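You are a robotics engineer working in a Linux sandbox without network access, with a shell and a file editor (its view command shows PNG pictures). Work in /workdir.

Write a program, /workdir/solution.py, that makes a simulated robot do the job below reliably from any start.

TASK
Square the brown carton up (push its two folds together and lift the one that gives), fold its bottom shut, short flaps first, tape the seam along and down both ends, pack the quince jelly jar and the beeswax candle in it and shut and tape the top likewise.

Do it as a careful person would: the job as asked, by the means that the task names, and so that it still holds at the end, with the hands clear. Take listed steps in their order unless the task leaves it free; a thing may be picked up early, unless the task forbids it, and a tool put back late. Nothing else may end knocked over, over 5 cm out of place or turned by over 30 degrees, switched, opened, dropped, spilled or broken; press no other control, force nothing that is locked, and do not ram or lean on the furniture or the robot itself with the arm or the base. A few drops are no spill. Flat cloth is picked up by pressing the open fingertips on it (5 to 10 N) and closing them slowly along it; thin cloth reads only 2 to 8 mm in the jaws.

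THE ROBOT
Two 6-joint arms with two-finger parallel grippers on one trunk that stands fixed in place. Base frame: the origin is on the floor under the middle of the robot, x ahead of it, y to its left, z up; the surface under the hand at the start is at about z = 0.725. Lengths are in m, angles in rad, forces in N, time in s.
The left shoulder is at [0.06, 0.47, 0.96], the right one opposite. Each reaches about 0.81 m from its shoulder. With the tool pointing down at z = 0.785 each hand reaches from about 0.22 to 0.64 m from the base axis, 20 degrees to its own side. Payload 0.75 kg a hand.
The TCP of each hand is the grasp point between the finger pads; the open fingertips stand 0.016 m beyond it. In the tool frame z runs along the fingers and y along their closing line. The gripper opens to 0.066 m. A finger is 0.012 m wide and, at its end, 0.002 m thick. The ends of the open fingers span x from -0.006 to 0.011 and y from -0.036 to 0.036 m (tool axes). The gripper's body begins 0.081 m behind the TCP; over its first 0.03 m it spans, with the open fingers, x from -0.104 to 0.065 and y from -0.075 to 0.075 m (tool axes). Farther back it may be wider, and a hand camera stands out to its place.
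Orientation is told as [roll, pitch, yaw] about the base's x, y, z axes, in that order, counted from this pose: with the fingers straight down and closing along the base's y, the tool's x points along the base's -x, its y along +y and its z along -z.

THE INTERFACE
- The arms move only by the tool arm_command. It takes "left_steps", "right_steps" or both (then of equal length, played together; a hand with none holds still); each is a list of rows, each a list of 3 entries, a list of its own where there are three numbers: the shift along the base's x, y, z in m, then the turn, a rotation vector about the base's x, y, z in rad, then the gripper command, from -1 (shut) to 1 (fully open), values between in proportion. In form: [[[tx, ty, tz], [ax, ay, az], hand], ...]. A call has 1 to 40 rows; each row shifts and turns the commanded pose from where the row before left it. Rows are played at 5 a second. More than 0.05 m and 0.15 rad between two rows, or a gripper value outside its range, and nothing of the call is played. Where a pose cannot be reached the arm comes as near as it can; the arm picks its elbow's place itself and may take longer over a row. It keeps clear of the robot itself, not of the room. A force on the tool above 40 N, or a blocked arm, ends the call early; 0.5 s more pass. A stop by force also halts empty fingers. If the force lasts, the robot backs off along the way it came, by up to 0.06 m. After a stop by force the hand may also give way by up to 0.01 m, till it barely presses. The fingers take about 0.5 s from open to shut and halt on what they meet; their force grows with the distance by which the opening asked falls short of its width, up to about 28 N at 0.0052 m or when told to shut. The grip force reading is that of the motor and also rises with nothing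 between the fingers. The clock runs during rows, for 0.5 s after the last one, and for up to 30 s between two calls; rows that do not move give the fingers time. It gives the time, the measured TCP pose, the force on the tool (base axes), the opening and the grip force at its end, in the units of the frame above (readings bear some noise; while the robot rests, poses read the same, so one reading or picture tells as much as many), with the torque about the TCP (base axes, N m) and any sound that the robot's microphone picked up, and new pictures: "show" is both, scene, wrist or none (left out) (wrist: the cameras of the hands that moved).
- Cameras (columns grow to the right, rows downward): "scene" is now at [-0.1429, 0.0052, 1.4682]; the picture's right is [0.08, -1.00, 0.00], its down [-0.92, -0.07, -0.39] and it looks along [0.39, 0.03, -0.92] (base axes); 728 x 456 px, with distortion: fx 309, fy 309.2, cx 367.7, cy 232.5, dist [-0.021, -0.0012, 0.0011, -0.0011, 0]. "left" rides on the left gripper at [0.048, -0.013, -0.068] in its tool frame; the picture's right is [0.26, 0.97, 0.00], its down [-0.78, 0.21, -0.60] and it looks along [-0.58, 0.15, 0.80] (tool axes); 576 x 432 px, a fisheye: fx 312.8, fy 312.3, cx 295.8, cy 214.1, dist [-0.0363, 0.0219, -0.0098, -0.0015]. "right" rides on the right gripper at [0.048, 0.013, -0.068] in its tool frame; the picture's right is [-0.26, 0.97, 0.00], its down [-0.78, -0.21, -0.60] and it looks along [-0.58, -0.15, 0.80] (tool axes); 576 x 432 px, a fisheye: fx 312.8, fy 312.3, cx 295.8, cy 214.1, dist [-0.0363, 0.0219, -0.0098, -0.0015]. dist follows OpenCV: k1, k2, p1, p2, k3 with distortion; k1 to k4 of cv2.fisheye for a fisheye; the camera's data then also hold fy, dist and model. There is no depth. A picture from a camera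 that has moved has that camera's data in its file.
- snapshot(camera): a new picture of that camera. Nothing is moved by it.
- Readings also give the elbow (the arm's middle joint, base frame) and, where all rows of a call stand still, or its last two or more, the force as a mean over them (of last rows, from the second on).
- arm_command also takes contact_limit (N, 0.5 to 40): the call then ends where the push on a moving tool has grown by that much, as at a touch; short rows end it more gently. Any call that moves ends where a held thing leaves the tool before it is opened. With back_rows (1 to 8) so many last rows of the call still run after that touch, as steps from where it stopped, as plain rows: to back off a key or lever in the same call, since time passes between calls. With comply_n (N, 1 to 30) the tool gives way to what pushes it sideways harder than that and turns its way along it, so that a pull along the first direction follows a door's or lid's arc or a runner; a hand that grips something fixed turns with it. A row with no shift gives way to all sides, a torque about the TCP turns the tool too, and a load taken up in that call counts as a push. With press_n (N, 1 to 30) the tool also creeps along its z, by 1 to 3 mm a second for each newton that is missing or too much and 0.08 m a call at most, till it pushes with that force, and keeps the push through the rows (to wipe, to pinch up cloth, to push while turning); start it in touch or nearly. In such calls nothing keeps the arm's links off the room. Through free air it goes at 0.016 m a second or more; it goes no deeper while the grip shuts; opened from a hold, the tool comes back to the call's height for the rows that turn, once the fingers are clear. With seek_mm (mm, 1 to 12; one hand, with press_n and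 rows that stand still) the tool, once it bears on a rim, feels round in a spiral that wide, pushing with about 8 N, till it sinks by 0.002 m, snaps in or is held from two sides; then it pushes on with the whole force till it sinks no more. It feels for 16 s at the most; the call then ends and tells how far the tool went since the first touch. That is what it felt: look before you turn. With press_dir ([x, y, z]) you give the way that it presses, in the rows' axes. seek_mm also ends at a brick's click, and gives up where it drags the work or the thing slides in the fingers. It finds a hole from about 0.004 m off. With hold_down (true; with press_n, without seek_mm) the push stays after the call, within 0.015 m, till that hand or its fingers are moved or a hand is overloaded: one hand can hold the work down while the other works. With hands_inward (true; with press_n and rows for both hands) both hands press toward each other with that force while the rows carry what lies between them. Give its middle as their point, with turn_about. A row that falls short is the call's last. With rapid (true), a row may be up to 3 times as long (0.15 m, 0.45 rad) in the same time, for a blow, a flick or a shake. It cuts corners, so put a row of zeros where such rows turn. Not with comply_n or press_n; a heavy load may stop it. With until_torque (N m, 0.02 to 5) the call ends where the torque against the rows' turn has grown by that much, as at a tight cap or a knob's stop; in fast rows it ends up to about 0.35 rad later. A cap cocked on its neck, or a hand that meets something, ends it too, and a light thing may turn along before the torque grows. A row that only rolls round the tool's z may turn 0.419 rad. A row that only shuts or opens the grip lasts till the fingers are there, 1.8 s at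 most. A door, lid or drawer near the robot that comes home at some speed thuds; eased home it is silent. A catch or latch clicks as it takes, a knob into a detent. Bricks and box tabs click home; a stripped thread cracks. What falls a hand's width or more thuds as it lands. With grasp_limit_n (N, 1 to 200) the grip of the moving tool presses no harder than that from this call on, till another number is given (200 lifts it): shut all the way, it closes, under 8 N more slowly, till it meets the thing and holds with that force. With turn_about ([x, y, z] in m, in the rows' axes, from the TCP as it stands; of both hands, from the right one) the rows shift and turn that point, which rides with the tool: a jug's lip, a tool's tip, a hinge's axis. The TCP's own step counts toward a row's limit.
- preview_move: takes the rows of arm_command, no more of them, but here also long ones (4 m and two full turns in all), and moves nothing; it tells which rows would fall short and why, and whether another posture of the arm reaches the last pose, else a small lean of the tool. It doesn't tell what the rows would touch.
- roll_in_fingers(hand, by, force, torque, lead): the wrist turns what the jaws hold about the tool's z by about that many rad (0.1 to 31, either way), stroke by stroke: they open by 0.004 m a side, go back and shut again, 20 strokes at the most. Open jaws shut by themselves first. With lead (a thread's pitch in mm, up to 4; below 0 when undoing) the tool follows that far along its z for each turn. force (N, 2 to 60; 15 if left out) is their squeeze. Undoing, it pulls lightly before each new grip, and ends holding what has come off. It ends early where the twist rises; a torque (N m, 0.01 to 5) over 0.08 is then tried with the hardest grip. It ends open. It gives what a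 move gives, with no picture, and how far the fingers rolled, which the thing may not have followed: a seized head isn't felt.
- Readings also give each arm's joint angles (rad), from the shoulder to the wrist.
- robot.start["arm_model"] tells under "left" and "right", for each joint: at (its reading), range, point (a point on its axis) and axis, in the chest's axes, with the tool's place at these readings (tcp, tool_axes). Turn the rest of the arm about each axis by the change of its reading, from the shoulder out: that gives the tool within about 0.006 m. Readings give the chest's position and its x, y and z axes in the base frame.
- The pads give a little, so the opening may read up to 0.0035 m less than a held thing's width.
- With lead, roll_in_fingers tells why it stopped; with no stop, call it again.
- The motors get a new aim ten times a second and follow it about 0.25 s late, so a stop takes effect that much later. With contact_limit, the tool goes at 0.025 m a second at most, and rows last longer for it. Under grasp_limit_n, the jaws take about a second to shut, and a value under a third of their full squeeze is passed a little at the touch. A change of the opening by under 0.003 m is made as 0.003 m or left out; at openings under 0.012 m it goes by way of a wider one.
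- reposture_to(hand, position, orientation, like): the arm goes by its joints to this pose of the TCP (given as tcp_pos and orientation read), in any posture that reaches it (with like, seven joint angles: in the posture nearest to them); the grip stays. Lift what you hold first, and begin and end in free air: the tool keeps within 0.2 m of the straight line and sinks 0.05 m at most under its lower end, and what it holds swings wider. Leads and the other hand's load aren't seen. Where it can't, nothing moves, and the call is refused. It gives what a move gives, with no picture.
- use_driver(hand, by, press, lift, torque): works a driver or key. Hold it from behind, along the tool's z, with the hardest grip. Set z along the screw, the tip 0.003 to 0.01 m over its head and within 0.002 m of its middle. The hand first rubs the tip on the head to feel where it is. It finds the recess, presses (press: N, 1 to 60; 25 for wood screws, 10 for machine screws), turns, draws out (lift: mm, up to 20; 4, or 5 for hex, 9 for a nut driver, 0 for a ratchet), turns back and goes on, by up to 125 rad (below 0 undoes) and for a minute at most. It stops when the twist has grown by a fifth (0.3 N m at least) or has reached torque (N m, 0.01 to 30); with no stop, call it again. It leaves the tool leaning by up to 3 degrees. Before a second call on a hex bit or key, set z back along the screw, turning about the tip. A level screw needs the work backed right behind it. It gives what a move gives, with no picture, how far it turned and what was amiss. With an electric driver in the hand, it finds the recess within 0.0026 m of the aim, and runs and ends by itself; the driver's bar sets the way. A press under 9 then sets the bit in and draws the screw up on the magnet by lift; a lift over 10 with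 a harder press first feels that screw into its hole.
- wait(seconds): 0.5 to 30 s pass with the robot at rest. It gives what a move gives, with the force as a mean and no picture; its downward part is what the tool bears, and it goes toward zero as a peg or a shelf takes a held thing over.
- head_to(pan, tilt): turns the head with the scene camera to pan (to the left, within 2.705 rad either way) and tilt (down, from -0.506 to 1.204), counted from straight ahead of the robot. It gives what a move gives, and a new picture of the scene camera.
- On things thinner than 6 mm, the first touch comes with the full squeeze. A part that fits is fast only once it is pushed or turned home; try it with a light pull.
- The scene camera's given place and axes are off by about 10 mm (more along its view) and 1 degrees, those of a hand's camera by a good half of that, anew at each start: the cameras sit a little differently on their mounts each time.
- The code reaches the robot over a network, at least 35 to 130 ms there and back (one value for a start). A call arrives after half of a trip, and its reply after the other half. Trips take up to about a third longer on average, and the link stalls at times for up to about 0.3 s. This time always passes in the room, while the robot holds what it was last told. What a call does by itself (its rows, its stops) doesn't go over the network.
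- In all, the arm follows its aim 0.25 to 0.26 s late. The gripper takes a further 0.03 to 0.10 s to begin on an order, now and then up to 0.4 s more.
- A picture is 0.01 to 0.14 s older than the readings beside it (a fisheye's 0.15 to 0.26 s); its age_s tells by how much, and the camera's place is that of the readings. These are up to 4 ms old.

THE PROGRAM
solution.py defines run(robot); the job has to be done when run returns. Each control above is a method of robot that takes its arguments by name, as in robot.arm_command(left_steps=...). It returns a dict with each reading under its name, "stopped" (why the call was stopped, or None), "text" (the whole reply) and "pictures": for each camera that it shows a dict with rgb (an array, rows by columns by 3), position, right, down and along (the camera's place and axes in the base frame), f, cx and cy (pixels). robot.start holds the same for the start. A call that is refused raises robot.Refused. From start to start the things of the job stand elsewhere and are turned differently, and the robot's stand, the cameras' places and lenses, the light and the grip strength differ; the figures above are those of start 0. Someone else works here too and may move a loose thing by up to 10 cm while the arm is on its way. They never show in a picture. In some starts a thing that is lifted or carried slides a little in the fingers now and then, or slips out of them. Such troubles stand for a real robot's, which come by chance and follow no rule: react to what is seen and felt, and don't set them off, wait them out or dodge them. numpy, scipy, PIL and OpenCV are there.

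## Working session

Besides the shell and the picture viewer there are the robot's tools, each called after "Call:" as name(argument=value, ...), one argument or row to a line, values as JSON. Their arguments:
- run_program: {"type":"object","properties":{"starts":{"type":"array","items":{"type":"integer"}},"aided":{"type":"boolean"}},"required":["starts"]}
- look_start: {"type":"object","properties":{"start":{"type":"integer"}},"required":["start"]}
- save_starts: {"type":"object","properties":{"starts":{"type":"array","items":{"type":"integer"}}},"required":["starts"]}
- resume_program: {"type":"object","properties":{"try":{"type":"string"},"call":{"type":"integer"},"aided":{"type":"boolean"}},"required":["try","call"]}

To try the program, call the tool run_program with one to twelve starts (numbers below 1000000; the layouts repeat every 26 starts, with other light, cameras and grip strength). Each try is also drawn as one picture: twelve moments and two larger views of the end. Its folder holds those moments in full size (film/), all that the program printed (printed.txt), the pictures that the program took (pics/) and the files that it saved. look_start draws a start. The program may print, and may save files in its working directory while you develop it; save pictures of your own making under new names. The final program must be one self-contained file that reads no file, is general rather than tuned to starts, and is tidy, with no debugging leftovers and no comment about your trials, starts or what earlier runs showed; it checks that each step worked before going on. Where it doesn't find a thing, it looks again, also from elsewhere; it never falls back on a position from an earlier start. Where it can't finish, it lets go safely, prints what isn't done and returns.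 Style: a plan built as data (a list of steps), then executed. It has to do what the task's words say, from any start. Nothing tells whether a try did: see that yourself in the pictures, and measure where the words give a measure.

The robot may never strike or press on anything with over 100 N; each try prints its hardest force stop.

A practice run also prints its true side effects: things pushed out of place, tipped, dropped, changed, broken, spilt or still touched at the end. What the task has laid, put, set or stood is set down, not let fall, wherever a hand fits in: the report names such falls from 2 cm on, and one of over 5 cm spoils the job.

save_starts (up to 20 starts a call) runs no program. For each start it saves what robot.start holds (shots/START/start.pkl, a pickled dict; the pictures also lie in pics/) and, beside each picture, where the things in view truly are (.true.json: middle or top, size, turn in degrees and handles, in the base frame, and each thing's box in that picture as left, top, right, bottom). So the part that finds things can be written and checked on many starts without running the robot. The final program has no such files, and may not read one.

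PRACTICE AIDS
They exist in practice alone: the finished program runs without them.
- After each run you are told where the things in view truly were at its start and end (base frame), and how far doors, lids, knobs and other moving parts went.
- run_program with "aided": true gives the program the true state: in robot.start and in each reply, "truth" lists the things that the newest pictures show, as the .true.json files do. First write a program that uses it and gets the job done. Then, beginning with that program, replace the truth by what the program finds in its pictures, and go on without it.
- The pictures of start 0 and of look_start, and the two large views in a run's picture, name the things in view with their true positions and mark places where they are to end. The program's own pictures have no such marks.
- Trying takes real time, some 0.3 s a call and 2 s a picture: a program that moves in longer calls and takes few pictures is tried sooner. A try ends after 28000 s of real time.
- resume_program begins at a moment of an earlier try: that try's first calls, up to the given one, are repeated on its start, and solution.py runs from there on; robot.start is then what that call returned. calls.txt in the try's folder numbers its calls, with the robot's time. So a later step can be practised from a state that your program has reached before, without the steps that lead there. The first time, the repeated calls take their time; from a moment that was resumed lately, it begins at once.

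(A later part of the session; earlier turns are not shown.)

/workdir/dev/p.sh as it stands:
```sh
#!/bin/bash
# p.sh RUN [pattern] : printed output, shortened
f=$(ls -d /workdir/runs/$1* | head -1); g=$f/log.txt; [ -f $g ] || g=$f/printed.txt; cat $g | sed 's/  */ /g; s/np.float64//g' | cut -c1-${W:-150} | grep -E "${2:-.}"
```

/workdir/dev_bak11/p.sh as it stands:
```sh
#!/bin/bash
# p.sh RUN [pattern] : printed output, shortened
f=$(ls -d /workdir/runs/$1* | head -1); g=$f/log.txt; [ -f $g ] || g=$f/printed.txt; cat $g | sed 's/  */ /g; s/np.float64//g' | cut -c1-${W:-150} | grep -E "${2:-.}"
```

```bash
cd /workdir/dev; ls; wc -l *.py; W=170 ./p.sh 087_start4 | tail -150
```

```text
arms.py
calls.py
cam.py
data.py
dbg.py
dbg2.py
eye1.py
eye2.py
eye3.py
eye4.py
fric.py
full.py
geo.py
head.py
job1.py
job2.py
job3.py
job4.py
job5.py
job6.py
kin.py
kin_old.py
lg.py
logwrap.py
mk.sh
mock.py
mocked.py
model.py
mont.py
old
ord.py
p.sh
r1.py
res.py
rips.py
sq.py
stiff.py
t10.py
t11.py
t12.py
t13.py
t14.py
t15.py
t16.py
t20.py
t21.py
t22.py
t23.py
t24.py
t25.py
t26.py
t27.py
t28.py
t30.py
t31.py
t32.py
t33.py
t34.py
t_job3.py
truth.py
vh.py
   192 arms.py
     7 calls.py
    37 cam.py
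    18 data.py
    79 dbg.py
    31 dbg2.py
    86 eye1.py
   162 eye2.py
   127 eye3.py
    88 eye4.py
    23 fric.py
     3 full.py
    33 geo.py
    13 head.py
    87 job1.py
   224 job2.py
    81 job3.py
   225 job4.py
   115 job5.py
    51 job6.py
    72 kin.py
    44 kin_old.py
    10 lg.py
    24 logwrap.py
    85 mock.py
  1672 mocked.py
    76 model.py
    17 mont.py
     1 ord.py
     2 r1.py
    11 res.py
     7 rips.py
    13 sq.py
    21 stiff.py
    45 t10.py
    20 t11.py
    21 t12.py
    35 t13.py
    13 t14.py
    26 t15.py
    26 t16.py
    28 t20.py
    18 t21.py
    11 t22.py
     9 t23.py
    20 t24.py
    32 t25.py
    23 t26.py
    25 t27.py
    15 t28.py
    21 t30.py
     8 t31.py
    19 t32.py
    24 t33.py
    15 t34.py
    69 t_job3.py
    26 truth.py
    41 vh.py
  4327 total
carried r t 223.4 p [ 0.482 -0.111 0.875] e [-3. -1. 2.] [0. 1. 1.] F [-0.1, -0.7, 10.3] op 0.0066
 seen carton inverted [ 0.388 -0.054] yaw -37 angle 88 [106. 0. 0.] q 2.11 err [-1. -2. 0. 1.]
 TRUE wall 87 b[114 115 -1 -1] t[? 0 1 ?] ton [0.346, -0.103, 0.841] y-37.0 t90
==== STEP 4 fold_long t 235.2
 TRUE wall 87 b[114 115 -1 -1] t[0 0 1 1] ton [0.346, -0.103, 0.841] y-37.0 t90
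 stayed? 1 mm q 2.07
crease right 13 0.051 5.0
crease right 24 0.049 6
crease right 38 0.048 6
crease right 51 0.048 6
crease right 64 0.048 6
one l t 250.5 p [0.438 0.008 0.915] e [ 0. -0. -3.] [0. 1. 1.] F [0.6, -0.5, 0.3] op 0.0
one r t 250.5 p [ 0.37 -0.073 0.907] e [-3. -0. -2.] [-1. -0. -0.] F [-1.3, -0.2, 17.1] op 0.0
crease left 15 0.049 5.0
crease left 22 0.048 6
crease left 39 0.045 8.5
crease left 55 0.047 7.5
crease left 66 0.048 6.5
two l t 262.2 p [ 0.402 -0.032 0.896] e [ -2. 1. -11.] [ 1. -0. -0.] F [1.1, -1.8, 5.1] op 0.0
two r t 262.2 p [ 0.37 -0.073 0.907] e [-3. -0. -2.] [-1. -0. -0.] F [-1.0, 0.0, 17.3] op 0.0
 seen carton inverted [ 0.387 -0.055] yaw -37 angle 87 [103. 53. 53.] q 2.13 err [-1. -1. 0. 0.]
 TRUE wall 87 b[110 110 54 50] t[? ? 2 ?] ton [0.346, -0.104, 0.841] y-37.0 t90
==== STEP 5 hold_shut t 278.0
 TRUE wall 87 b[110 110 54 50] t[0 ? 2 0] ton [0.346, -0.104, 0.841] y-37.0 t90
 stayed? 1 mm q 1.94
hold l t 294.0 p [ 0.333 -0.009 0.909] e [-0. 5. 0.] [ 2. 1. -0.] F [-1.8, 4.0, 14.7] op 0.0375
 TRUE wall 87 b[109 109 90 91] t[0 ? 5 -3] ton [0.343, -0.107, 0.841] y-37.0 t90
 stayed? 5 mm q 1.63
==== STEP 6 take_gun t 295.5
 seen gun [ 0.399 -0.319 0.754] yaw 25 q 3.86 err [0. 0. 0.] -0 tilt 0
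 gun stayed? 0 mm q 3.77
grip r t 314.2 p [ 0.334 -0.361 0.746] e [-1. -0. -1.] [0. 0. 1.] F [0.2, 0.3, 0.4] op 0.0258
 held q 2.93 change [ 7. 1. -16.] [-7. 8. 0.] err [-2. -3. 2.]
==== STEP 7 tape_far_end t 328.9
 held q 2.72 change [ 4. 8. -0.] [2. 0. 2.] err [1. 4. 1.]
 held q 2.74 change [-3. -4. 2.] [-0. -0. -1.] err [-3. -2. 2.]
press -98 -3 -37 F -6 -4 op 0.0228 r
press -98 -2 -37 F -7 -4 op 0.0231 r
press -96 -1 -37 F -8 -4 op 0.0231 r
 held q 3.13 change [ 5. 20. -1.] [ 1. -0. 6.] err [-3. -5. 1.]
rolled -106 -3 -3 F -3 -6 op 0.0246 rrr
 held q 2.86 change [ 0. -5. -1.] [-1. 1. -2.] err [-2. -3. 5.]
press -97 0 13 F -1 3 op 0.0219 rrrr
 held q 2.76 change [-2. -8. 0.] [ 1. 0. -3.] err [-2. -5. 4.]
back -92 -1 13 F -0 6 op 0.0219 rrrr
rolled -42 3 13 F -1 2 op 0.0219 rrrrrrr
==== STEP 8 tape_seam t 372.0
 held q 2.59 change [-2. -5. -0.] [ 2. -1. -1.] err [-4. -3. 3.]
press -50 0 15 F 0 2 op 0.0219 rrrrrrrr
 held q 2.39 change [ 1. -1. 1.] [ 1. -0. -0.] err [-2. -3. 1.]
rolled 68 2 13 F -3 1 op 0.0219 rrrrrrrrrrrrrrr
==== STEP 9 tape_near_end t 410.4
held l t 420.2 p [ 0.43 -0.018 0.902] e [-1. 4. -4.] [ 1. 0. -0.] F [-0.8, 0.2, 7.6] op 0.0327
 held q 2.50 change [-1. -7. 0.] [ 1. -0. -3.] err [-2. -5. -2.]
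press 56 1 8 F 3 2 op 0.0219 rrrrrrrrrrrrrrrr
press 56 2 5 F 1 2 op 0.0219 rrrrrrrrrrrrrrrr
press 56 1 3 F 1 2 op 0.0219 rrrrrrrrrrrrrrrr
 held q 2.67 change [-1. 14. 1.] [ 0. -0. 4.] err [-4. -3. -0.]
harder 9
rolled 101 3 9 F -3 0 op 0.0222 rrrrrrrrrrrrrrrrrrr
 held q 2.74 change [ 1. -13. -1.] [ 1. -0. -4.] err [-2. -6. -4.]
press 96 -1 -5 F 8 -3 op 0.0231 rrrrrrrrrrrrrrrrrrr
press 91 -1 -5 F 9 -3 op 0.0231 rrrrrrrrrrrrrrrrrrr
press 82 -1 -4 F 7 -4 op 0.0237 rrrrrrrrrrrrrrrrrrr
 held q 2.79 change [ -8. -31. 25.] [10. -9. -7.] err [ 1. -5. -18.]
back 98 -0 -9 F 7 -5 op 0.0249 rrrrrrrrrrrrrrrrrrr
harder 9
harder 11
harder 13
rolled 76 -4 -42 F 6 0 op 0.0276 rrrrrrrrrrrrrrrrrrrs
 held q 2.90 change [ -8. -24. 23.] [ 4. -7. -6.] err [ -1. -6. -16.]
press 64 -6 17 F 2 -5 op 0.0273 rrrrrrrrrrrrrrrrrrrs
press 57 -3 19 F 4 -4 op 0.0273 rrrrrrrrrrrrrrrrrrrs
press 49 -3 20 F 3 -5 op 0.0273 rrrrrrrrrrrrrrrrrrrs
 held q 2.89 change [ 1. 1. -3.] [1. 1. 0.] err [ -0. -7. -20.]
harder 11
harder 13
rolled 12 -5 -17 F 1 -0 op 0.0222 rrrrrrrrrrrrrrrrrrrs
 held q 2.92 change [ -1. 42. -13.] [-4. 4. 11.] err [ -2. -3. -15.]
press 88 -9 -9 F 8 -4 op 0.024 rrrrrrrrrrrrrrrrrrrs
press 54 -11 -2 F 2 -5 op 0.0243 rrrrrrrrrrrrrrrrrrrs
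press 48 -10 -0 F 3 -5 op 0.0243 rrrrrrrrrrrrrrrrrrrs
 held q 2.85 change [ -2. -17. -6.] [-2. 1. -5.] err [ -1. -1. -12.]
back 49 -10 5 F -2 -4 op 0.0243 rrrrrrrrrrrrrrrrrrrs
harder 11
harder 13
rolled 27 -9 -43 F 0 -3 op 0.0243 rrrrrrrrrrrrrrrrrrrs
 held q 2.84 change [-1. -2. -1.] [-1. 1. -1.] err [ -2. -3. -13.]
press 67 3 13 F 3 -4 op 0.0243 rrrrrrrrrrrrrrrrrrrs
press 59 5 15 F 2 -4 op 0.0243 rrrrrrrrrrrrrrrrrrrs
press 51 5 14 F 3 -4 op 0.0243 rrrrrrrrrrrrrrrrrrrs
 held q 2.86 change [ 1. -1. 0.] [-1. -0. -0.] err [ -1. -3. -11.]
harder 11
harder 13
rolled 20 7 -41 F 0 -3 op 0.024 rrrrrrrrrrrrrrrrrrrs
 held q 2.90 change [-1. 2. 0.] [ 1. -0. 0.] err [ -1. -3. -12.]
press 64 -20 3 F 3 -5 op 0.024 rrrrrrrrrrrrrrrrrrrs
press 57 -19 5 F 4 -5 op 0.024 rrrrrrrrrrrrrrrrrrrs
press 48 -17 5 F 3 -5 op 0.024 rrrrrrrrrrrrrrrrrrrs
 held q 2.87 change [ 0. -1. -4.] [ 1. 1. -0.] err [ -1. -4. -15.]
harder 11
harder 13
rolled 16 -18 -35 F -0 -4 op 0.024 rrrrrrrrrrrrrrrrrrrs
 held q 2.86 change [-0. 0. 3.] [-1. -0. -0.] err [ -2. -4. -12.]
press 68 12 5 F 4 -5 op 0.024 rrrrrrrrrrrrrrrrrrrs
press 60 13 7 F 3 -4 op 0.024 rrrrrrrrrrrrrrrrrrrs
press 53 14 7 F 3 -4 op 0.024 rrrrrrrrrrrrrrrrrrrs
 held q 2.71 change [ 0. -0. -1.] [-0. 0. 0.] err [ -1. -4. -13.]
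harder 11
harder 13
rolled 20 15 -40 F 0 -3 op 0.024 rrrrrrrrrrrrrrrrrrrs
Setback (tape the near end of the bottom): the tape would not stick
 at t 584.1 tape_near_end:1532 lay:1496
 TRUE wall 87 b[107 ? 91 91] t[0 ? 1 0] ton [0.41, -0.181, 0.841] y-36.0 t90
 held q 2.86 change [ 11. 21. -13.] [-9. 3. 5.] err [ 6. 10. -10.]
nose down r t 603.1 p [ 0.383 -0.308 0.907] e [-3. -1. 6.] [ 0. 1. -0.] F [1.5, 1.0, 0.1] op 0.0222
 seen carton inverted [ 0.412 -0.133] yaw -56 angle 87 [103. 90. 90.] q 1.76 err [-1. -1. 0. 0.]
 TRUE wall 87 b[107 ? 91 91] t[0 ? 1 0] ton [0.356, -0.167, 0.841] y-56.0 t90
==== STEP 5 hold_shut t 623.7
Setback (hold the bottom shut): the left hand cannot reach [ 0.374 -0.078 1.006]
 at t 623.7 hold_shut:1312 hover:1085 approach:1077 travel:249 allowed_postures:135 demand:300 demand:95
 TRUE wall 87 b[107 ? 91 91] t[0 ? 1 0] ton [0.356, -0.167, 0.841] y-56.0 t90
 seen carton inverted [ 0.413 -0.133] yaw -56 angle 88 [103. 90. 90.] q 1.74 err [-0. -0. -0. 1.]
 TRUE wall 87 b[107 ? 91 91] t[0 ? 1 0] ton [0.356, -0.167, 0.841] y-56.0 t90
==== STEP 5 hold_shut t 627.2
Setback (hold the bottom shut): the left hand cannot reach [ 0.375 -0.077 1.006]
 at t 627.2 hold_shut:1312 hover:1085 approach:1077 travel:249 allowed_postures:135 demand:300 demand:95
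 TRUE wall 87 b[107 ? 91 91] t[0 ? 1 0] ton [0.356, -0.167, 0.841] y-56.0 t90
 seen carton inverted [ 0.412 -0.133] yaw -56 angle 88 [103. 90. 90.] q 1.84 err [-0. -0. -0. 1.]
 TRUE wall 87 b[107 ? 91 91] t[0 ? 1 0] ton [0.356, -0.167, 0.841] y-56.0 t90
==== STEP 5 hold_shut t 630.8
Setback (hold the bottom shut): the left hand cannot reach [ 0.375 -0.077 1.006]
 at t 630.8 hold_shut:1312 hover:1085 approach:1077 travel:249 allowed_postures:135 demand:300 demand:95
 TRUE wall 87 b[107 ? 91 91] t[0 ? 1 0] ton [0.356, -0.167, 0.841] y-56.0 t90
 seen carton inverted [ 0.412 -0.133] yaw -56 angle 88 [103. 90. 90.] q 1.75 err [-0. -0. -0. 1.]
 TRUE wall 87 b[107 ? 91 91] t[0 ? 1 0] ton [0.356, -0.167, 0.841] y-56.0 t90
==== STEP 5 hold_shut t 634.2
Setback (hold the bottom shut): the left hand cannot reach [ 0.375 -0.078 1.006]
 at t 634.2 hold_shut:1312 hover:1085 approach:1077 travel:249 allowed_postures:135 demand:300 demand:95
 TRUE wall 87 b[107 ? 91 91] t[0 ? 1 0] ton [0.356, -0.167, 0.841] y-56.0 t90
 seen carton inverted [ 0.412 -0.133] yaw -56 angle 87 [103. 90. 90.] q 1.84 err [-0. -1. -0. 0.]
 TRUE wall 87 b[107 ? 91 91] t[0 ? 1 0] ton [0.356, -0.167, 0.841] y-56.0 t90
==== STEP 5 hold_shut t 637.7
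Setback (hold the bottom shut): the left hand cannot reach [ 0.375 -0.078 1.006]
 at t 637.7 hold_shut:1312 hover:1085 approach:1077 travel:249 allowed_postures:135 demand:300 demand:95
 TRUE wall 87 b[107 ? 91 91] t[0 ? 1 0] ton [0.356, -0.167, 0.841] y-56.0 t90
 seen carton inverted [ 0.414 -0.136] yaw -55 angle 89 [103. 90. 90.] q 1.73 err [ 1. -3. 1. 2.]
 TRUE wall 87 b[107 ? 91 91] t[0 ? 1 0] ton [0.356, -0.167, 0.841] y-56.0 t90
==== STEP 5 hold_shut t 641.1
Not done: hold the bottom shut; take the tape gun; tape the far end of the bottom; tape the seam of the bottom; tape the near end of the bottom; put the tape gun back; ch
```

```bash
cd /workdir/dev; cat job1.py job2.py
```

```text
REST = {h: Way([.35, -SIDE[h] * .42, .98], DOWNWARD) for h in HANDS}


def squaring_room(flat, low, tall):
    """The room round the flat carton, and the room for the hands at its folds."""
    rim = [(a, b) for a in np.linspace(-.168, .168, 17) for b in (-.117, .117)]
    rim += [(a, b) for a in (-.168, .168) for b in np.linspace(-.1, .1, 11)]
    hands = [(a, b) for a in (-.2, -.23, -.26, -.295) for b in (-.03, 0, .03)] + [(a, b) for a in (.2, .235) for b in (-.02, .02)]
    axes = np.array([flat.u, flat.t])[:, :2]
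    return low.query(flat.c[:2] + np.array(rim) @ axes)[0].min(), tall.query(flat.c[:2] + np.array(hands) @ axes)[0].min()


def strongest_push(flat):
    """The force with which both soft shoulders can push the folds together."""
    return MOST_LAG * STIFFNESS[0] / max(abs(np.cross(flat.fold(h) - SHOULDER[h], flat.u)[2]) for h in HANDS)


def squaring_place(flat, force, low, tall):
    """Where the flat carton has room to be squared with that force and, if it can be, then taken by its near flaps."""
    low, tall = cKDTree(low), cKDTree(tall)
    ranked = []
    for x, y, yaw in grid(np.arange(.35, .455, .01), np.arange(-.08, .045, .01), rad(np.arange(-110, -69, 5))):
        place = flat.but(x=x, y=y, yaw=yaw)
        rim, hands = squaring_room(place, low, tall)
        cramped = 10 * max(0, .012 - rim) + 10 * max(0, .025 - hands)
        nearest = x - .045 * np.cos(yaw) - .1 * abs(np.cos(yaw))
        cost = cramped + .06 * max(0, force - strongest_push(place)) + .5 * max(0, .44 - nearest) + .05 * flat.off(place)
        ranked.append((cost, len(ranked), place))
    at_start = squaring_room(flat, low, tall)[0]

    def with_the_way(entry):
        rim = min(squaring_room(flat.toward(entry[2], k), low, tall)[0] for k in (.2, .4, .6, .8))
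        return entry[0] + 5 * max(0, min(.01, at_start) - rim)
    return min(sorted(ranked)[:60], key=with_the_way)[2]


TAPING = {'inverted': dict(x=.395, y=-.06, yaw=rad(-36)), 'upright': dict(x=.425, y=-.055, yaw=rad(-36))}


def carried(held, carton, place, lift):
    """The poses of hands that hold the standing carton, once it is at another place."""
    A = Rz(place.yaw - carton.yaw)
    return {h: Way(place.c + A @ (way.p - carton.c) + lift * Z, A @ way.R) for h, way in held.items()}


GUN_WEIGHT, SWIVEL, NEAR_LEAN, SQUEEZE = 4.4, 38, 54, 8


def gun_in_hand(swivel):
    """The gun's roller and axes in the tool's frame, when it has swivelled so many degrees between the pads."""
    axes = (Ry(-rad(swivel)) @ Rz(np.pi) @ DOWNWARD).T
    return -axes @ GUN_GRIP, axes


def gun_raised(gun, angle, turn=0., lift=0.):
    """The gun's roller and axes, once it is tipped up over its nose from where it lies."""
    axes = Rz(gun.yaw + rad(turn)) @ Ry(rad(angle))
    return gun.point(GUN_NOSE) - axes @ GUN_NOSE + lift * (Z - .7 * X), axes


def gun_rolling(way, lean):
    """The gun's axes as it rolls along a level way, its handle leaning ahead."""
    down, across = -np.cos(rad(lean)) * Z - np.sin(rad(lean)) * way, np.cross(Z, way)
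    return np.column_stack([down, np.cross(across, down), across])


def gun_bearing(gun):
    handle = gun.point(GUN_GRIP) - SHOULDER['right']
    return np.arctan2(handle[1], handle[0])


def unwound(gun):
    """The gun with its yaw counted from the middle of the wrist's range."""
    return Spot(gun.p, gun_bearing(gun) + wrapped(gun.yaw - gun_bearing(gun)))


def within_wrist(gun, about, spare=12):
    """The gun turned about a point of its own, till the wrist can reach the way that it lies."""
    return gun.turned(min(gun.yaw, gun_bearing(gun) - rad(spare)), about)


def holding(roller, axes, in_hand, force=(0, 0, 0), grip=None):
    R = axes @ in_hand[1].T
    arm = R @ in_hand[0]
    return Way(roller - arm, R, force, grip, np.cross(arm, force))


def leaning(lean, toward, closing):
    """A tool that points down, and by lean toward a level direction."""
    return frame(np.sin(lean) * toward - np.cos(lean) * Z, closing)


def in_turn(stages):
    """From a list of poses for both hands to a list of poses for each."""
    return {h: [stage[h] for stage in stages] for h in stages[0]}


def strips(sounds):
    """How many pieces of tape have been heard to stick before the strip parted, between its partings and since."""
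    return [part.count('rip') for part in ' '.join(sounds).split('snap')]


def rolled(hand, point, R):
    """Of the two rolls of a tool, the one that keeps its wrist from the limits."""
    def strain(R):
        way = eased(hand, tip_at(point, R))
        return abs(postures(hand, way.p, way.R)[0][5] - .5)
    return min((R, R @ Rz(np.pi)), key=strain)


class Job:
    def __init__(self, robot):
        self.arms = Arms(robot)
        self.eyes = Eyes(self.arms)
        self.carton, self.perhaps = Carton('lying', .42, 0., -np.pi / 2, rad(2)), []
        self.gun_home, self.gun_astray, self.in_hand = None, False, None
        self.way_back, self.suspected, self.doubts = [], set(), []

    def verify(self, condition, otherwise):
        """What seems to have failed is done once more; the second time it is only noted."""
        if not condition:
            matter = self.carton.stance, otherwise
            again = matter in self.suspected
            self.suspected.add(matter)
            demand(again, otherwise)
            self.doubts.append(otherwise)

    def rest(self, hands=HANDS):
        arms = self.arms
        hands = [h for h in hands if np.linalg.norm(arms.goal[h].p - REST[h].p) > .01]
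        if hands:
            arms.move({h: eased(h, arms.goal[h].moved(max(0, .97 - arms.goal[h].p[2]) * Z)) for h in hands})
            arms.travel({h: REST[h] for h in hands})

    def look(self, **changes):
        """Takes the hands away and finds the carton: as it is expected, or as it has perhaps turned out."""
        self.carton = self.carton.but(**changes)
        self.arms.world(carton=self.carton)  #D
        self.rest()
        self.carton, self.perhaps = self.eyes.carton([self.carton] + self.perhaps), []
        self.arms.world(carton=self.carton)  #D
        return self.carton

    def approach(self, seen, poses, stayed, find):
        """Brings the hands to poses(seen), and anew if the thing has been moved meanwhile. Tells where it is."""
        confirmed = False
        for _ in range(4):
            self.arms.travel(poses(seen))
            if confirmed or stayed(seen):
                return seen
            before, seen = seen, find()
            confirmed = seen.off(before) < .006
        raise Trouble('a thing does not stay in one place')

    def hover(self, poses):
        return self.approach(self.carton, poses, self.eyes.carton_stayed, self.look)

    def begin(self):
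        self.rest()
        self.eyes.calibrate()
        self.look()

    def drag_flat(self, place):
        arms = self.arms

        def on(flat, h, z, force=(0, 0, 0)):
            return tip_at(np.r_[(flat.c + SIDE[h] * .1 * flat.u)[:2], z], frame(-Z, -flat.u), force, -1)
        flat = self.hover(lambda flat: {h: on(flat, h, TABLE + .1) for h in HANDS})
        arms.place({h: on(flat, h, TABLE + .03) for h in HANDS}, .003)
        level = {h: arms.touch([h], TABLE + 2 * CARD) for h in HANDS}
        pull = {h: 2.5 * unit(on(place, h, 0).p - on(flat, h, 0).p + 1e-6) for h in HANDS}
        arms.move({h: [on(flat, h, level[h], -6 * Z)] + [on(flat.toward(place, k), h, level[h], pull[h] - 6 * Z) for k in np.linspace(.05, 1, 6)]
                   + [on(place, h, level[h], -4 * Z), on(place, h, level[h] + .01), on(place, h, TABLE + .1)] for h in HANDS}, step=.012, turn=.06)
        self.look(x=place.x, y=place.y, yaw=place.yaw)

    def push_folds(self, lifts):
        """Pushes the two folds together and lifts the right one. lifts: the fingertips' heights over the table;
        it opens best where they meet the folds between the two layers."""
        arms = self.arms

        def poke(flat, h, point, force=(0, 0, 0), roll=0.):
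            """The left hand pushes with its shut fingers, the right one with the outer of its open ones."""
            if h == 'left':
                R = leaning(rad(33 + 10 * roll), flat.u, -flat.u) @ Rz(roll * np.pi / 2)
                return tip_at(point + roll * (.006 * Z - .006 * flat.u), R, force, -1)
            R = leaning(rad(18), -flat.u, -flat.u)
            return tip_at(point + .033 * R[:, 1], R, force, 1)

        def beside(flat, h, out, z):
            return np.r_[(flat.fold(h) + SIDE[h] * out * flat.u)[:2], z]

        def tips():
            return {h: arms.at(h).tip - (h == 'right') * .033 * arms.at(h).R[:, 1] for h in HANDS}

        def span():
            return np.linalg.norm(tips()['right'] - tips()['left'])
        if self.carton.angle < rad(12):
            self.carton = self.carton.but(angle=rad(2))
        flat = self.hover(lambda flat: {h: poke(flat, h, beside(flat, h, .012, TABLE + .11)) for h in HANDS})
        u, begun = flat.u, flat.angle
        arms.place({h: poke(flat, h, beside(flat, h, .016, TABLE + .024)) for h in HANDS}, .003, step=.02)
        over = {h: poke(flat, h, 0 * Z).tip[2] for h in HANDS}
        level = {h: arms.touch([h], TABLE + over[h]) - over[h] + lifts[h] for h in HANDS}
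        level['right'] += max(0, WIDE * np.sin(begun) - .016)
        print(level)  #D
        arms.place({h: poke(flat, h, beside(flat, h, .014, level[h])) for h in HANDS}, .001, step=.005)
        arms.show('ready')  #D
        down = {'left': .7 * Z, 'right': 0 * Z}
        arms.move({h: [poke(flat, h, beside(flat, h, out, level[h]), -SIDE[h] * force * u - down[h]) for out, force in ((.012, 0), (0, 1), (0, 6))]
                   for h in HANDS}, step=.004)
        arms.show('pressed')  #D
        start, first_span = tips(), span()
        print('span', first_span)  #D

        def raised(angle, force, roll=0.):
            angle = max(rad(angle), begun)
            lift = WIDE * ((np.cos(angle) - np.cos(begun)) * u + (np.sin(angle) - np.sin(begun)) * Z)
            along = unit(LONG * u + WIDE * (np.cos(angle) * u + np.sin(angle) * Z))
            return {'left': poke(flat, 'left', np.r_[start['left'][:2], level['left']], force * (along @ u) * u - (1 - roll) * down['left'], roll),
                    'right': poke(flat, 'right', np.r_[start['right'][:2], level['right']] + lift, -force * along)}

        def gives():
            if MOCK: return True  #D
            if begun > rad(20):
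                return True
            for angle, share in ((7, 1), (14, .95), (25, .83), (35, .6)):
                if abs(span() - LONG - WIDE) > .022:
                    return False
                arms.move(raised(angle, share * min(21, strongest_push(flat))), step=.008)
                arms.show(str(angle)); print(first_span - span())  #D
            return first_span - span() > .007
        gave = gives()
        if gave:
            arms.move(in_turn([raised(48, 7), raised(60, 6), raised(62, 6, .5), raised(64, 6, 1)]), step=.008)
            arms.show('rolled')  #D
            arms.move(in_turn([raised(a, 6, 1) for a in (76, 88, 100)]), step=.008)
            arms.move(in_turn([raised(a, 5, 1) for a in (108, 115)]), step=.008)
            arms.show('up'); arms.snap()  #D
            arms.wait(6)
            arms.move(in_turn([raised(100, 3, 1), raised(85, 2, 1), raised(70, 0, 1)]), step=.008)
        else:
            arms.move({h: arms.at(h).moved(SIDE[h] * .005 * u) for h in HANDS}, step=.008)
        arms.move({h: [arms.goal[h].moved(SIDE[h] * .015 * u), arms.goal[h].moved(SIDE[h] * .02 * u + .1 * Z)] for h in HANDS}, step=.015)
        self.look(angle=rad(70) if gave else begun)

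    def square(self):
        for force, left, right in ((18.5, .0015, .007), (21.5, .001, .006), (21.5, .0015, .0085), (21.5, .003, .007), (21.5, .001, .005)):
            if self.carton.angle > rad(52):
                return
            for _ in range(3 * int(self.carton.angle < rad(20))):
                place = squaring_place(self.carton, force, *self.eyes.clutter())
                if self.carton.off(place) < .014:
                    break
                self.drag_flat(place)
            self.push_folds({'left': left, 'right': right})
            print('>> try', left, right, np.degrees(self.carton.angle).round())  #D
        demand(self.carton.angle > rad(52), 'the carton would not open')

    def nudge(self, place):
        """Pushes the lying carton by the near edge of its upper flap."""
        arms = self.arms

        def behind(tube, h, gap, up=0.):
            edge = tube.c + WIDE / 2 * tube.d + (WALL / 2 + FLAP + .01 + gap) * tube.t + SIDE[h] * .085 * tube.u
            return tip_at(edge + (up - .015) * Z, frame(-Z, -tube.u), grip=-1)
        tube = self.hover(lambda tube: {h: behind(tube, h, .015, .06) for h in HANDS})
        arms.place({h: behind(tube, h, .015) for h in HANDS}, .004)
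        arms.move({h: [behind(tube.toward(place, k), h, 0) for k in np.linspace(0, 1, 5)] + [behind(place, h, .015), behind(place, h, .015, .06)]
                   for h in HANDS}, step=.01, turn=.06)
        self.look(x=place.x, y=place.y, yaw=place.yaw)

    def stand(self, stance):
        """Takes the lying carton by its near short flaps and stands it on its far end."""
        arms, goal = self.arms, Carton(stance, .33, 0., -np.pi / 2)
        if self.carton.stance == stance:
            return
        for _ in range(3):
            tube = self.carton
            if tube.x - .1 * abs(np.cos(tube.yaw)) > .425:
                break
            self.nudge(tube.but(x=max(.445, tube.x + .02), yaw=-np.pi / 2))

        def pinch(tube, h, lean=50, deep=.032, up=-.024, c=None, turn=0.):
            R, A = leaning(rad(lean), -tube.t, -tube.u), rot(-turn * tube.u)
            tip = SIDE[h] * (LONG + CARD) / 2 * tube.u + (WALL / 2 + FLAP - deep) * tube.t + up * tube.d
            return tip_at((tube.c if c is None else c) + A @ tip, A @ R)
        tube = self.hover(lambda tube: {h: pinch(tube, h, 25, -.025, .015).moved(.09 * Z, grip=1) for h in HANDS})
        arms.place({h: pinch(tube, h, 25, -.025, .015) for h in HANDS}, .004)
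        arms.place({h: [pinch(tube, h, *stage) for stage in ((28, -.012, .003), (32, 0, -.008), (39, .012, -.018), (45, .022, -.023), ())]
                    for h in HANDS}, .003, step=.01, turn=.06)
        arms.set_grip({h: -1 for h in HANDS}, 6, grasp_limit_n=200)
        arms.show('pinch')  #D
        demand(all(.001 < arms.opening(h) < .008 for h in HANDS), 'the flaps were missed')
        square, high = tube.but(angle=np.pi / 2), TABLE + .15

        def lifted(k, z):
            middle = np.r_[(tube.c + k * (goal.c - tube.c))[:2], z]
            return {h: pinch(square.toward(square.but(yaw=goal.yaw), k), h, c=middle, turn=k * np.pi / 2) for h in HANDS}
        self.perhaps = [goal]
        arms.move(in_turn([lifted(0, square.c[2] + .03)] + [lifted(k, min(high, square.c[2] + .04 + .2 * k)) for k in np.linspace(.1, 1, 10)]),
                  step=.012, turn=.06)
        arms.place(lifted(1, min(high, goal.c[2] + .035)), .003, step=.012)
        arms.show('turned')  #D
        arms.touch(HANDS, lifted(1, goal.c[2])['left'].tip[2])
        arms.show('down')  #D
        arms.set_grip({h: .3 for h in HANDS})
        arms.move({h: eased(h, arms.goal[h].moved(.06 * Z - .02 * arms.goal[h].R[:, 2])) for h in HANDS}, step=.015)
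        self.carton, self.perhaps = goal, [tube]
        demand(self.look().stance == stance, 'the carton did not stand')
```

```bash
cd /workdir/dev; cat job3.py job4.py
```

```text
    def fold_short(self):
        """Creases the two short flaps against their walls and, holding them so, turns the carton for taping."""
        arms = self.arms

        def arc(box, h, angle, force=0., radius=.045):
            out, angle = SIDE[h] * box.u, rad(angle)
            R = rolled(h, box.top + LONG / 2 * out + .04 * Z, leaning(rad(8), -out, box.u))
            inward = -np.cos(angle) * out - np.sin(angle) * Z
            on_flap = box.top - .004 * Z + (LONG / 2 - radius * np.sin(angle)) * out + radius * np.cos(angle) * Z
            return tip_at(on_flap - .004 * inward - .012 * R[:, 0] + .034 * np.sign(R[:, 1] @ out) * R[:, 1], R, force * inward, 1)
        box = self.hover(lambda box: {h: arc(box, h, -20, radius=.1) for h in HANDS})
        arms.place({h: arc(box, h, -25) for h in HANDS}, .003)
        arms.move({h: [arc(box, h, a, 4 * (a > 0)) for a in np.linspace(-10, 125, 10)] + [arc(box, h, 125)] for h in HANDS}, step=.008)
        arms.show('in')  #D
        for grip in (0, -.5, -1):
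            arms.set_grip({h: grip for h in HANDS}, 5, grasp_limit_n=15)
        arms.show('creased')  #D
        demand(all(.0045 < arms.opening(h) < .02 for h in HANDS), 'a short flap was not folded')
        place, held = box.but(**TAPING[box.stance]), {h: arms.at(h) for h in HANDS}
        self.carton = box.toward(place, .5).but(flaps=SHORT_FOLDED)
        arms.move(in_turn([carried(held, box, box.toward(place, k), .01) for k in np.linspace(0, 1, 7)] + [carried(held, box, place, -.002)]), step=.012, turn=.06)
        arms.show('carried')  #D
        arms.set_grip({h: .4 for h in HANDS}, 3, grasp_limit_n=200)
        arms.move({h: [arms.goal[h].moved(.02 * Z, grip=.7), eased(h, arms.goal[h].moved(.11 * Z))] for h in HANDS}, step=.015)
        self.look(**TAPING[box.stance])

    def fold_long(self):
        """Creases one long flap after the other, the second hand backing the carton."""
        arms = self.arms

        def arc(box, h, angle, force=0., radius=.05, push=0.):
            out, angle = -SIDE[h] * box.d, rad(angle)
            R = rolled(h, box.top + WIDE / 2 * out + .04 * Z, leaning(rad(41 - 5 * SIDE[h]), -out, box.d))
            inward = -np.cos(angle) * out - np.sin(angle) * Z
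            on_flap = box.top + (WIDE / 2 - radius * np.sin(angle)) * out + radius * np.cos(angle) * Z
            return eased(h, tip_at(on_flap - .004 * inward, R, force * inward - push * out, -1))

        def crease(h, backing):
            """Follows the flap round, pushing the harder the less it gives."""
            angle, force = 0., 5.
            arms.move({h: arc(box, h, 0, 1), **backing(1)}, step=.006)
            for _ in range(16):
                arms.move({h: arc(box, h, angle + 14, force), **backing(force * np.cos(rad(angle)))}, step=.006)
                tip = arms.at(h).tip - box.top
                reached = np.degrees(np.arctan2(WIDE / 2 + .004 + SIDE[h] * tip @ box.d, tip[2]))
                print('crease', h, round(reached), round(np.hypot(WIDE / 2 + SIDE[h] * tip @ box.d, tip[2]), 3), force)  #D
                force = min(force + 2.5, 15) if reached < angle + 8 else max(force - 1, 6)
                angle = max(angle, reached)
                if angle > 60:
                    return arms.move(in_turn([{h: arc(box, h, a, f), **backing(0)} for a, f in ((80, 7), (90, 8), (90, 13))]), step=.006)
            raise Trouble('a long flap would not fold')
        if self.carton.off(self.carton.but(**TAPING[self.carton.stance])) > .045 and not self.carton.flaps[2:].any():
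            self.fold_short()
        box = self.hover(lambda box: {h: arc(box, h, -25, radius=.1) for h in HANDS})
        beside = arc(box, 'left', 0, radius=.015).moved(.018 * box.d)
        arms.place({'right': arc(box, 'right', -20), 'left': beside}, .003)
        crease('right', lambda force: {'left': arc(box, 'left', 0, force, .015)})
        arms.show('one')  #D
        arms.place({'left': [beside, arc(box, 'left', -20)]}, .003, step=.01)
        crease('left', lambda force: {'right': arc(box, 'right', 90, 13, push=.7 * force)})
        arms.show('two')  #D
        arms.wait(3)
        arms.move({h: [arc(box, h, 90, 5), arc(box, h, 50), eased(h, arc(box, h, 40).moved(.05 * Z - SIDE[h] * .05 * box.d))] for h in HANDS}, step=.015)
        self.perhaps = [box.but(flaps=CREASED * folded) for folded in ([1, 1, 1, 0], [1, 1, 0, 1])]
        self.verify(self.look(flaps=CREASED).flaps.all(), 'a long flap still stands')

    def hold_shut(self):
        """The left hand presses both long flaps down, astride the seam near its end."""
        arms = self.arms

        def astride(box, z, force=0., grip=1):
            return {'left': tip_at(box.top - .06 * box.u + z * Z, leaning(rad(25), box.u, -box.d), -force * Z, grip)}
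        box = self.hover(lambda box: astride(box, .1))
        arms.place(astride(box, .05))
        arms.move(in_turn([astride(box, *stage) for stage in ((.024, 0, 1), (.022, 8, .9), (.016, 15, .7), (.008, 18, .5), (0, 18, .3))]), step=.006)
        arms.move(astride(box, arms.at('left').tip[2] - box.top[2], 20, .1), step=.006)
        arms.show('hold', 'left')  #D
        demand(arms.at('left').tip[2] < box.top[2] + .017, 'the long flaps would not go down')
        self.carton = box.but(flaps=SHUT)
        self.verify(self.eyes.carton_stayed(self.carton, .016), 'the carton seems to give way under the hand')

    def find_gun(self):
        self.rest(['right'])
        return self.eyes.gun()

    def grip_gun(self, seen, grasp):
        """Takes the lying gun's handle in a loose grip. grasp(gun) is the hand's pose for that."""
        arms = self.arms
        gun = self.approach(seen, lambda gun: {'right': grasp(gun).moved(.2 * Z, grip=1)}, self.eyes.gun_stayed, self.find_gun)
        if not self.gun_astray and (self.gun_home is None or gun.off(self.gun_home) > .03):
            self.gun_home = within_wrist(gun, GUN_MASS, 18)
        self.gun_astray = True
        arms.place({'right': grasp(gun).moved(.055 * Z)}, .003)
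        arms.place({'right': grasp(gun)}, step=.015)
        arms.set_grip({'right': -1}, 8, grasp_limit_n=12)
        arms.show('grip', 'right')  #D
        demand(.016 < arms.opening('right') < .032, 'the handle of the tape gun was missed')
        return gun

    def release_gun(self):
        self.arms.set_grip({'right': 1}, 4, grasp_limit_n=200)
        self.arms.shift('right', .15 * Z, step=.02)

    def slide_gun(self):
        """Slides the gun back to its place, if it has come to lie elsewhere. A wide turn is made away from the carton."""
        def grasp(gun):
            bearing = gun_bearing(gun)
            return Way(gun.point(GUN_GRIP), Rz(np.clip(gun.yaw, bearing - 2.9, bearing + 2.9)) @ DOWNWARD)
        gun, home = self.find_gun(), self.gun_home
        print('   gun off home %.0f mm' % (gun.off(home) * 1e3))  #D
        if gun.off(home) > .03:
            gun = unwound(self.grip_gun(gun, lambda gun: grasp(unwound(gun))))
            self.arms.set_grip({'right': -1}, 4, grasp_limit_n=200)
            aside = np.array([.4, min(home.p[1], -.39), home.p[2]])
            stations = [gun] + [Spot(aside, yaw) for yaw in (gun.yaw, home.yaw) if abs(gun.yaw - home.yaw) > .7] + [home]
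            path = [a.toward(b, k) for a, b in zip(stations, stations[1:]) for k in np.linspace(0, 1, 10)]
            self.arms.place({'right': [grasp(spot).moved(.004 * Z) for spot in path] + [grasp(home)]}, .003, step=.012, turn=.06)
            self.release_gun()
            demand(self.find_gun().off(home) < .035, 'the tape gun is not in its place')
        self.gun_astray = False

    def gun_stages(self, gun):
        """The hand's way while it stands the gun up over its nose. Its turns are the same however the gun has shifted in it."""
        stages = (45, -4, 0), (52, -10, 0), (60, -20, 0), (67, -33, 0), (74, -50, .02), (82, -70, .04), (90, -90, .06)
        axes = gun_in_hand(SWIVEL)[1]
        in_hand = self.in_hand[0] + (self.in_hand[1] - axes) @ GUN_NOSE, axes
        return [holding(*gun_raised(gun, *stage), in_hand).moved(force=(GUN_WEIGHT if stage[2] else 2) * Z) for stage in stages]

    def swivel_gun(self, gun, angles):
        ways = [holding(*gun_raised(gun, a), gun_in_hand(a)).moved(force=2 * (a > 0) * Z) for a in angles]
        self.arms.move({'right': ways}, step=.014)

    def bear_gun(self):
        self.arms.load['right'] = GUN_WEIGHT, self.in_hand[0] + self.in_hand[1] @ GUN_MASS

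    def sight_gun(self):
        """Sees how the gun truly lies to the hand as it is read."""
        demand(self.arms.holds('right'), 'the tape gun has left the hand')
        at = self.arms.at('right')
        roller, axes = self.eyes.held_gun(self.roller(), at.R @ self.in_hand[1], at.p, self.carton)
        self.in_hand = at.R.T @ (roller - at.p), at.R.T @ axes
        self.bear_gun()

    def show_gun(self):
        """Holds the gun beside the far end, where all of it can be seen."""
        self.arms.move(self.gun_at(self.carton.on_seam(-.16, .02) - .1 * self.carton.d, -8), step=.02)
        self.sight_gun()

    def take_gun(self):
        """Lifts the gun's handle in a loose grip, so that it swivels, and then stands the gun up."""
        arms = self.arms
        if self.gun_astray:
            self.slide_gun()
        gun = self.grip_gun(self.find_gun(), lambda gun: holding(*gun_raised(within_wrist(gun, GUN_GRIP), 0), gun_in_hand(0)))
        gun = within_wrist(gun, GUN_NOSE)
        self.swivel_gun(gun, np.linspace(5, SWIVEL, 8))
        arms.set_grip({'right': -1}, 5, grasp_limit_n=200)
        self.in_hand = gun_in_hand(SWIVEL)
        arms.move({'right': self.gun_stages(gun)}, step=.015)
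        arms.goal['right'] = arms.goal['right'].moved()
        self.bear_gun()
        arms.world(gun=self.in_hand)  #D
        self.show_gun()

    def lay_gun(self):
        """Sets the gun on its nose, and lets it swivel back in a loose grip."""
        arms = self.arms
        self.show_gun()
        stages = self.gun_stages(self.gun_home)[::-1]
        arms.place({'right': stages[0].moved()}, .003, step=.02)
        arms.goal['right'], arms.load['right'] = arms.goal['right'].moved(force=GUN_WEIGHT * Z), None
        arms.move({'right': stages}, step=.012)
        self.in_hand = None
        arms.show('nose down', 'right')  #D
        arms.set_grip({'right': -1}, 4, grasp_limit_n=12)
        self.swivel_gun(self.gun_home, np.linspace(SWIVEL - 3, 0, 8))
        arms.world(gun=None, box=None)  #D
        self.release_gun()

    def return_gun(self):
        if self.in_hand is not None:
            self.lay_gun()
        self.slide_gun()

    def withdraw_gun(self):
        """Takes the gun up off the carton and toward the robot, from wherever it is."""
        box, roller = self.carton, self.roller()
        lean = np.degrees(np.arcsin(self.arms.at('right').R @ self.in_hand[1][:, 0] @ box.u))
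        above = np.r_[roller[:2], box.top[2] + .045]
        aside = above - (.13 + (above - box.top) @ box.d) * box.d
        self.arms.move(in_turn([self.gun_at(above, min(lean, 30)), self.gun_at(aside, min(lean, 10))]), step=.012, turn=.07)

    def gun_at(self, point, lean, force=(0, 0, 0)):
        return {'right': holding(point, gun_rolling(-self.carton.u, lean), self.in_hand, force)}

    def roller(self):
        at = self.arms.at('right')
        return at.p + at.R @ self.in_hand[0]

    def told(self, tag):  #D
        arms, ahead = self.arms, -self.carton.u; v = self.roller() - self.carton.top; F = np.array(arms.last['right_ft_force'])  #D
        print(tag, '%4.0f %3.0f %4.0f' % (v @ ahead * 1e3, v @ np.cross(Z, ahead) * 1e3, v[2] * 1e3), 'F %.0f %.0f' % (F @ ahead, F[2]), 'op', arms.opening('right'), ''.join(s[0] for s in arms.sounds))  #D
  #D
    def roll(self, start, end, into, lean, force):
        """Presses the roller on at start, rolls it to end, harder where the tape is not heard to stick, and lifts it."""
        arms, off, along, heard = self.arms, start - .014 * into, unit(end - start), len(self.arms.sounds)
        length, clear = (end - start) @ along, self.carton.on_seam(0, .008)[2]

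        def stuck():
            return sum(strips(arms.sounds[heard:]))

        def gone():
            return (self.roller() - start) @ along
        arms.shift('right', max(0, clear - self.roller()[2]) * Z, step=.012)
        arms.place(self.gun_at(np.r_[off[:2], max(off[2], clear)], lean), .004, step=.015, turn=.07)
        self.sight_gun()
        arms.place(self.gun_at(off, lean), step=.012, turn=.07)
        depth = 0.
        for _ in range(3):
            arms.move(self.gun_at(start + depth * into, lean, force * into), step=.004)
            self.told('press')  #D
            gap = np.clip((self.roller() - start) @ into - depth, -.01, .01)
            gap *= not MOCK  #D
            if abs(gap) < .003:
                break
            depth += .8 * gap
        before = self.roller()
        self.sight_gun()
        depth += (self.roller() - before) @ into
        if gone() > .007:
            arms.move(self.gun_at(start + depth * into, lean, force * into), step=.003, turn=.03)
            self.told('back')  #D
        aim = gone()
        count, due = stuck(), aim + (CELL + .002 if stuck() else .6 * CELL)
        while aim < length + .009 and gone() < length - .002:
            if due < gone() < length - .012 and force < 12:
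                force += 2
                print('harder', force)  #D
            else:
                aim += np.clip(length - gone(), .004, .008)
            arms.move(self.gun_at(start + aim * along + depth * into, lean, force * into), step=.003, turn=.03)
            if stuck() != count:
                count, due = stuck(), gone() + CELL + .002
        self.told('rolled'); arms.sounds += ['rip'] * 9 * MOCK  #D
        last = start + gone() * along + depth * into
        arms.move(in_turn([self.gun_at(last - up * into, lean) for up in (0, .016)]), step=.006)

    def lay(self, pieces, start, end, into, lean):
        """Rolls till at least so many pieces stick in one pass: if need be again, harder, and from a little elsewhere.
        Tells whether they have joined on to the strip."""
        along, sounds, first = unit(end - start), self.arms.sounds, len(self.arms.sounds)
        for force, back, aside in ((7, 0, 0), (9, .007, 0), (9, -.005, .008), (9, .007, -.008), (9, 0, .015), (9, 0, -.015)):
            shift, heard = aside * self.carton.d, len(sounds)
            self.roll(start + shift - back * along, end + shift, into, lean, force)
            if max(strips(sounds[heard:])) >= pieces:
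                return strips(sounds[first:])[0] > 0
        raise Trouble('the tape would not stick')

    def tape_far_end(self):
        """Rolls up the far wall and onto the seam: again, and nearer to the corner, if the strip parts there."""
        arms, box = self.arms, self.carton
        arms.world(box=(box.top - .085 * Z, np.column_stack([box.u, box.d, Z]), np.array([.1035, .068, .085])))  #D
        arms.move(self.gun_at(box.on_seam(-.15, .03) - .02 * box.d, -8), step=.02)
        self.sight_gun()
        for nearer in (0, .005, .01):
            self.lay(3, box.on_end(1, .04), box.on_end(1, .003 - nearer / 2), -box.u, -8)
            if self.lay(2, box.on_seam(-.096 - nearer), box.on_seam(-.042), -Z, 13):
                break

    def tape_seam(self):
        """Now that the first pieces keep the flaps down, the left hand makes way."""
        arms, box = self.arms, self.carton
        hand = arms.at('left')
        arms.move({'left': [hand, hand.moved(.02 * Z), hand.moved(.05 * Z - .06 * box.u + .14 * box.d)]}, step=.008)
        arms.travel({'left': Way([.34, .24, 1.], self.beside_seam(0)['left'].R, grip=0)})
        self.lay(5, box.on_seam(-.05), box.on_seam(.066), -Z, 15)
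        self.carton = box.but(taped=True)

    def beside_seam(self, back, force=0.):
        box = self.carton
        R = leaning(rad(42), -box.d, box.u)
        return {'left': eased('left', tip_at(box.top + .015 * box.u + .042 * box.d + .002 * Z - back * R[:, 2], R, -force * Z, 0))}

    def tape_near_end(self):
        """The left hand keeps the carton in its place. At the end the gun is drawn off, which cuts the strip."""
        arms, box = self.arms, self.carton
        arms.move(self.gun_at(box.on_seam(.056, .016), NEAR_LEAN), step=.015, turn=.07)
        arms.place(self.beside_seam(.04), .004)
        arms.move(in_turn([self.beside_seam(.004), self.beside_seam(0, 12)]), step=.006)
        arms.show('held', 'left')  #D
        for nearer in (0, .005, .01):
            self.lay(1, box.on_seam(.056), box.on_seam(.1 + nearer), -Z, NEAR_LEAN)
            if self.lay(2, box.on_end(-1, .002 - nearer / 2), box.on_end(-1, .043), box.u, NEAR_LEAN):
                break
        stages = (.025, .04, 40), (.05, .03, 30), (.055, -.035, 22)
        arms.move(in_turn([self.gun_at(box.on_end(-1, down) - out * box.u, lean) for out, down, lean in stages]), step=.008, turn=.06)
        arms.move(self.gun_at(box.on_seam(.14, .02) - .13 * box.d, 10), step=.015)
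        print('sounds', ''.join(s[0] for s in arms.sounds))  #D
        arms.sounds += ['snap'] * MOCK  #D
        demand(not strips(arms.sounds)[-1], 'the tape was not cut')
        arms.move(in_turn([self.beside_seam(0), self.beside_seam(.06)]), step=.008)
        self.rest(['left'])

    def check_tape(self):
        self.verify(not self.eyes.bare_pieces(self.look()), 'the strip of tape seems to have a gap')
```

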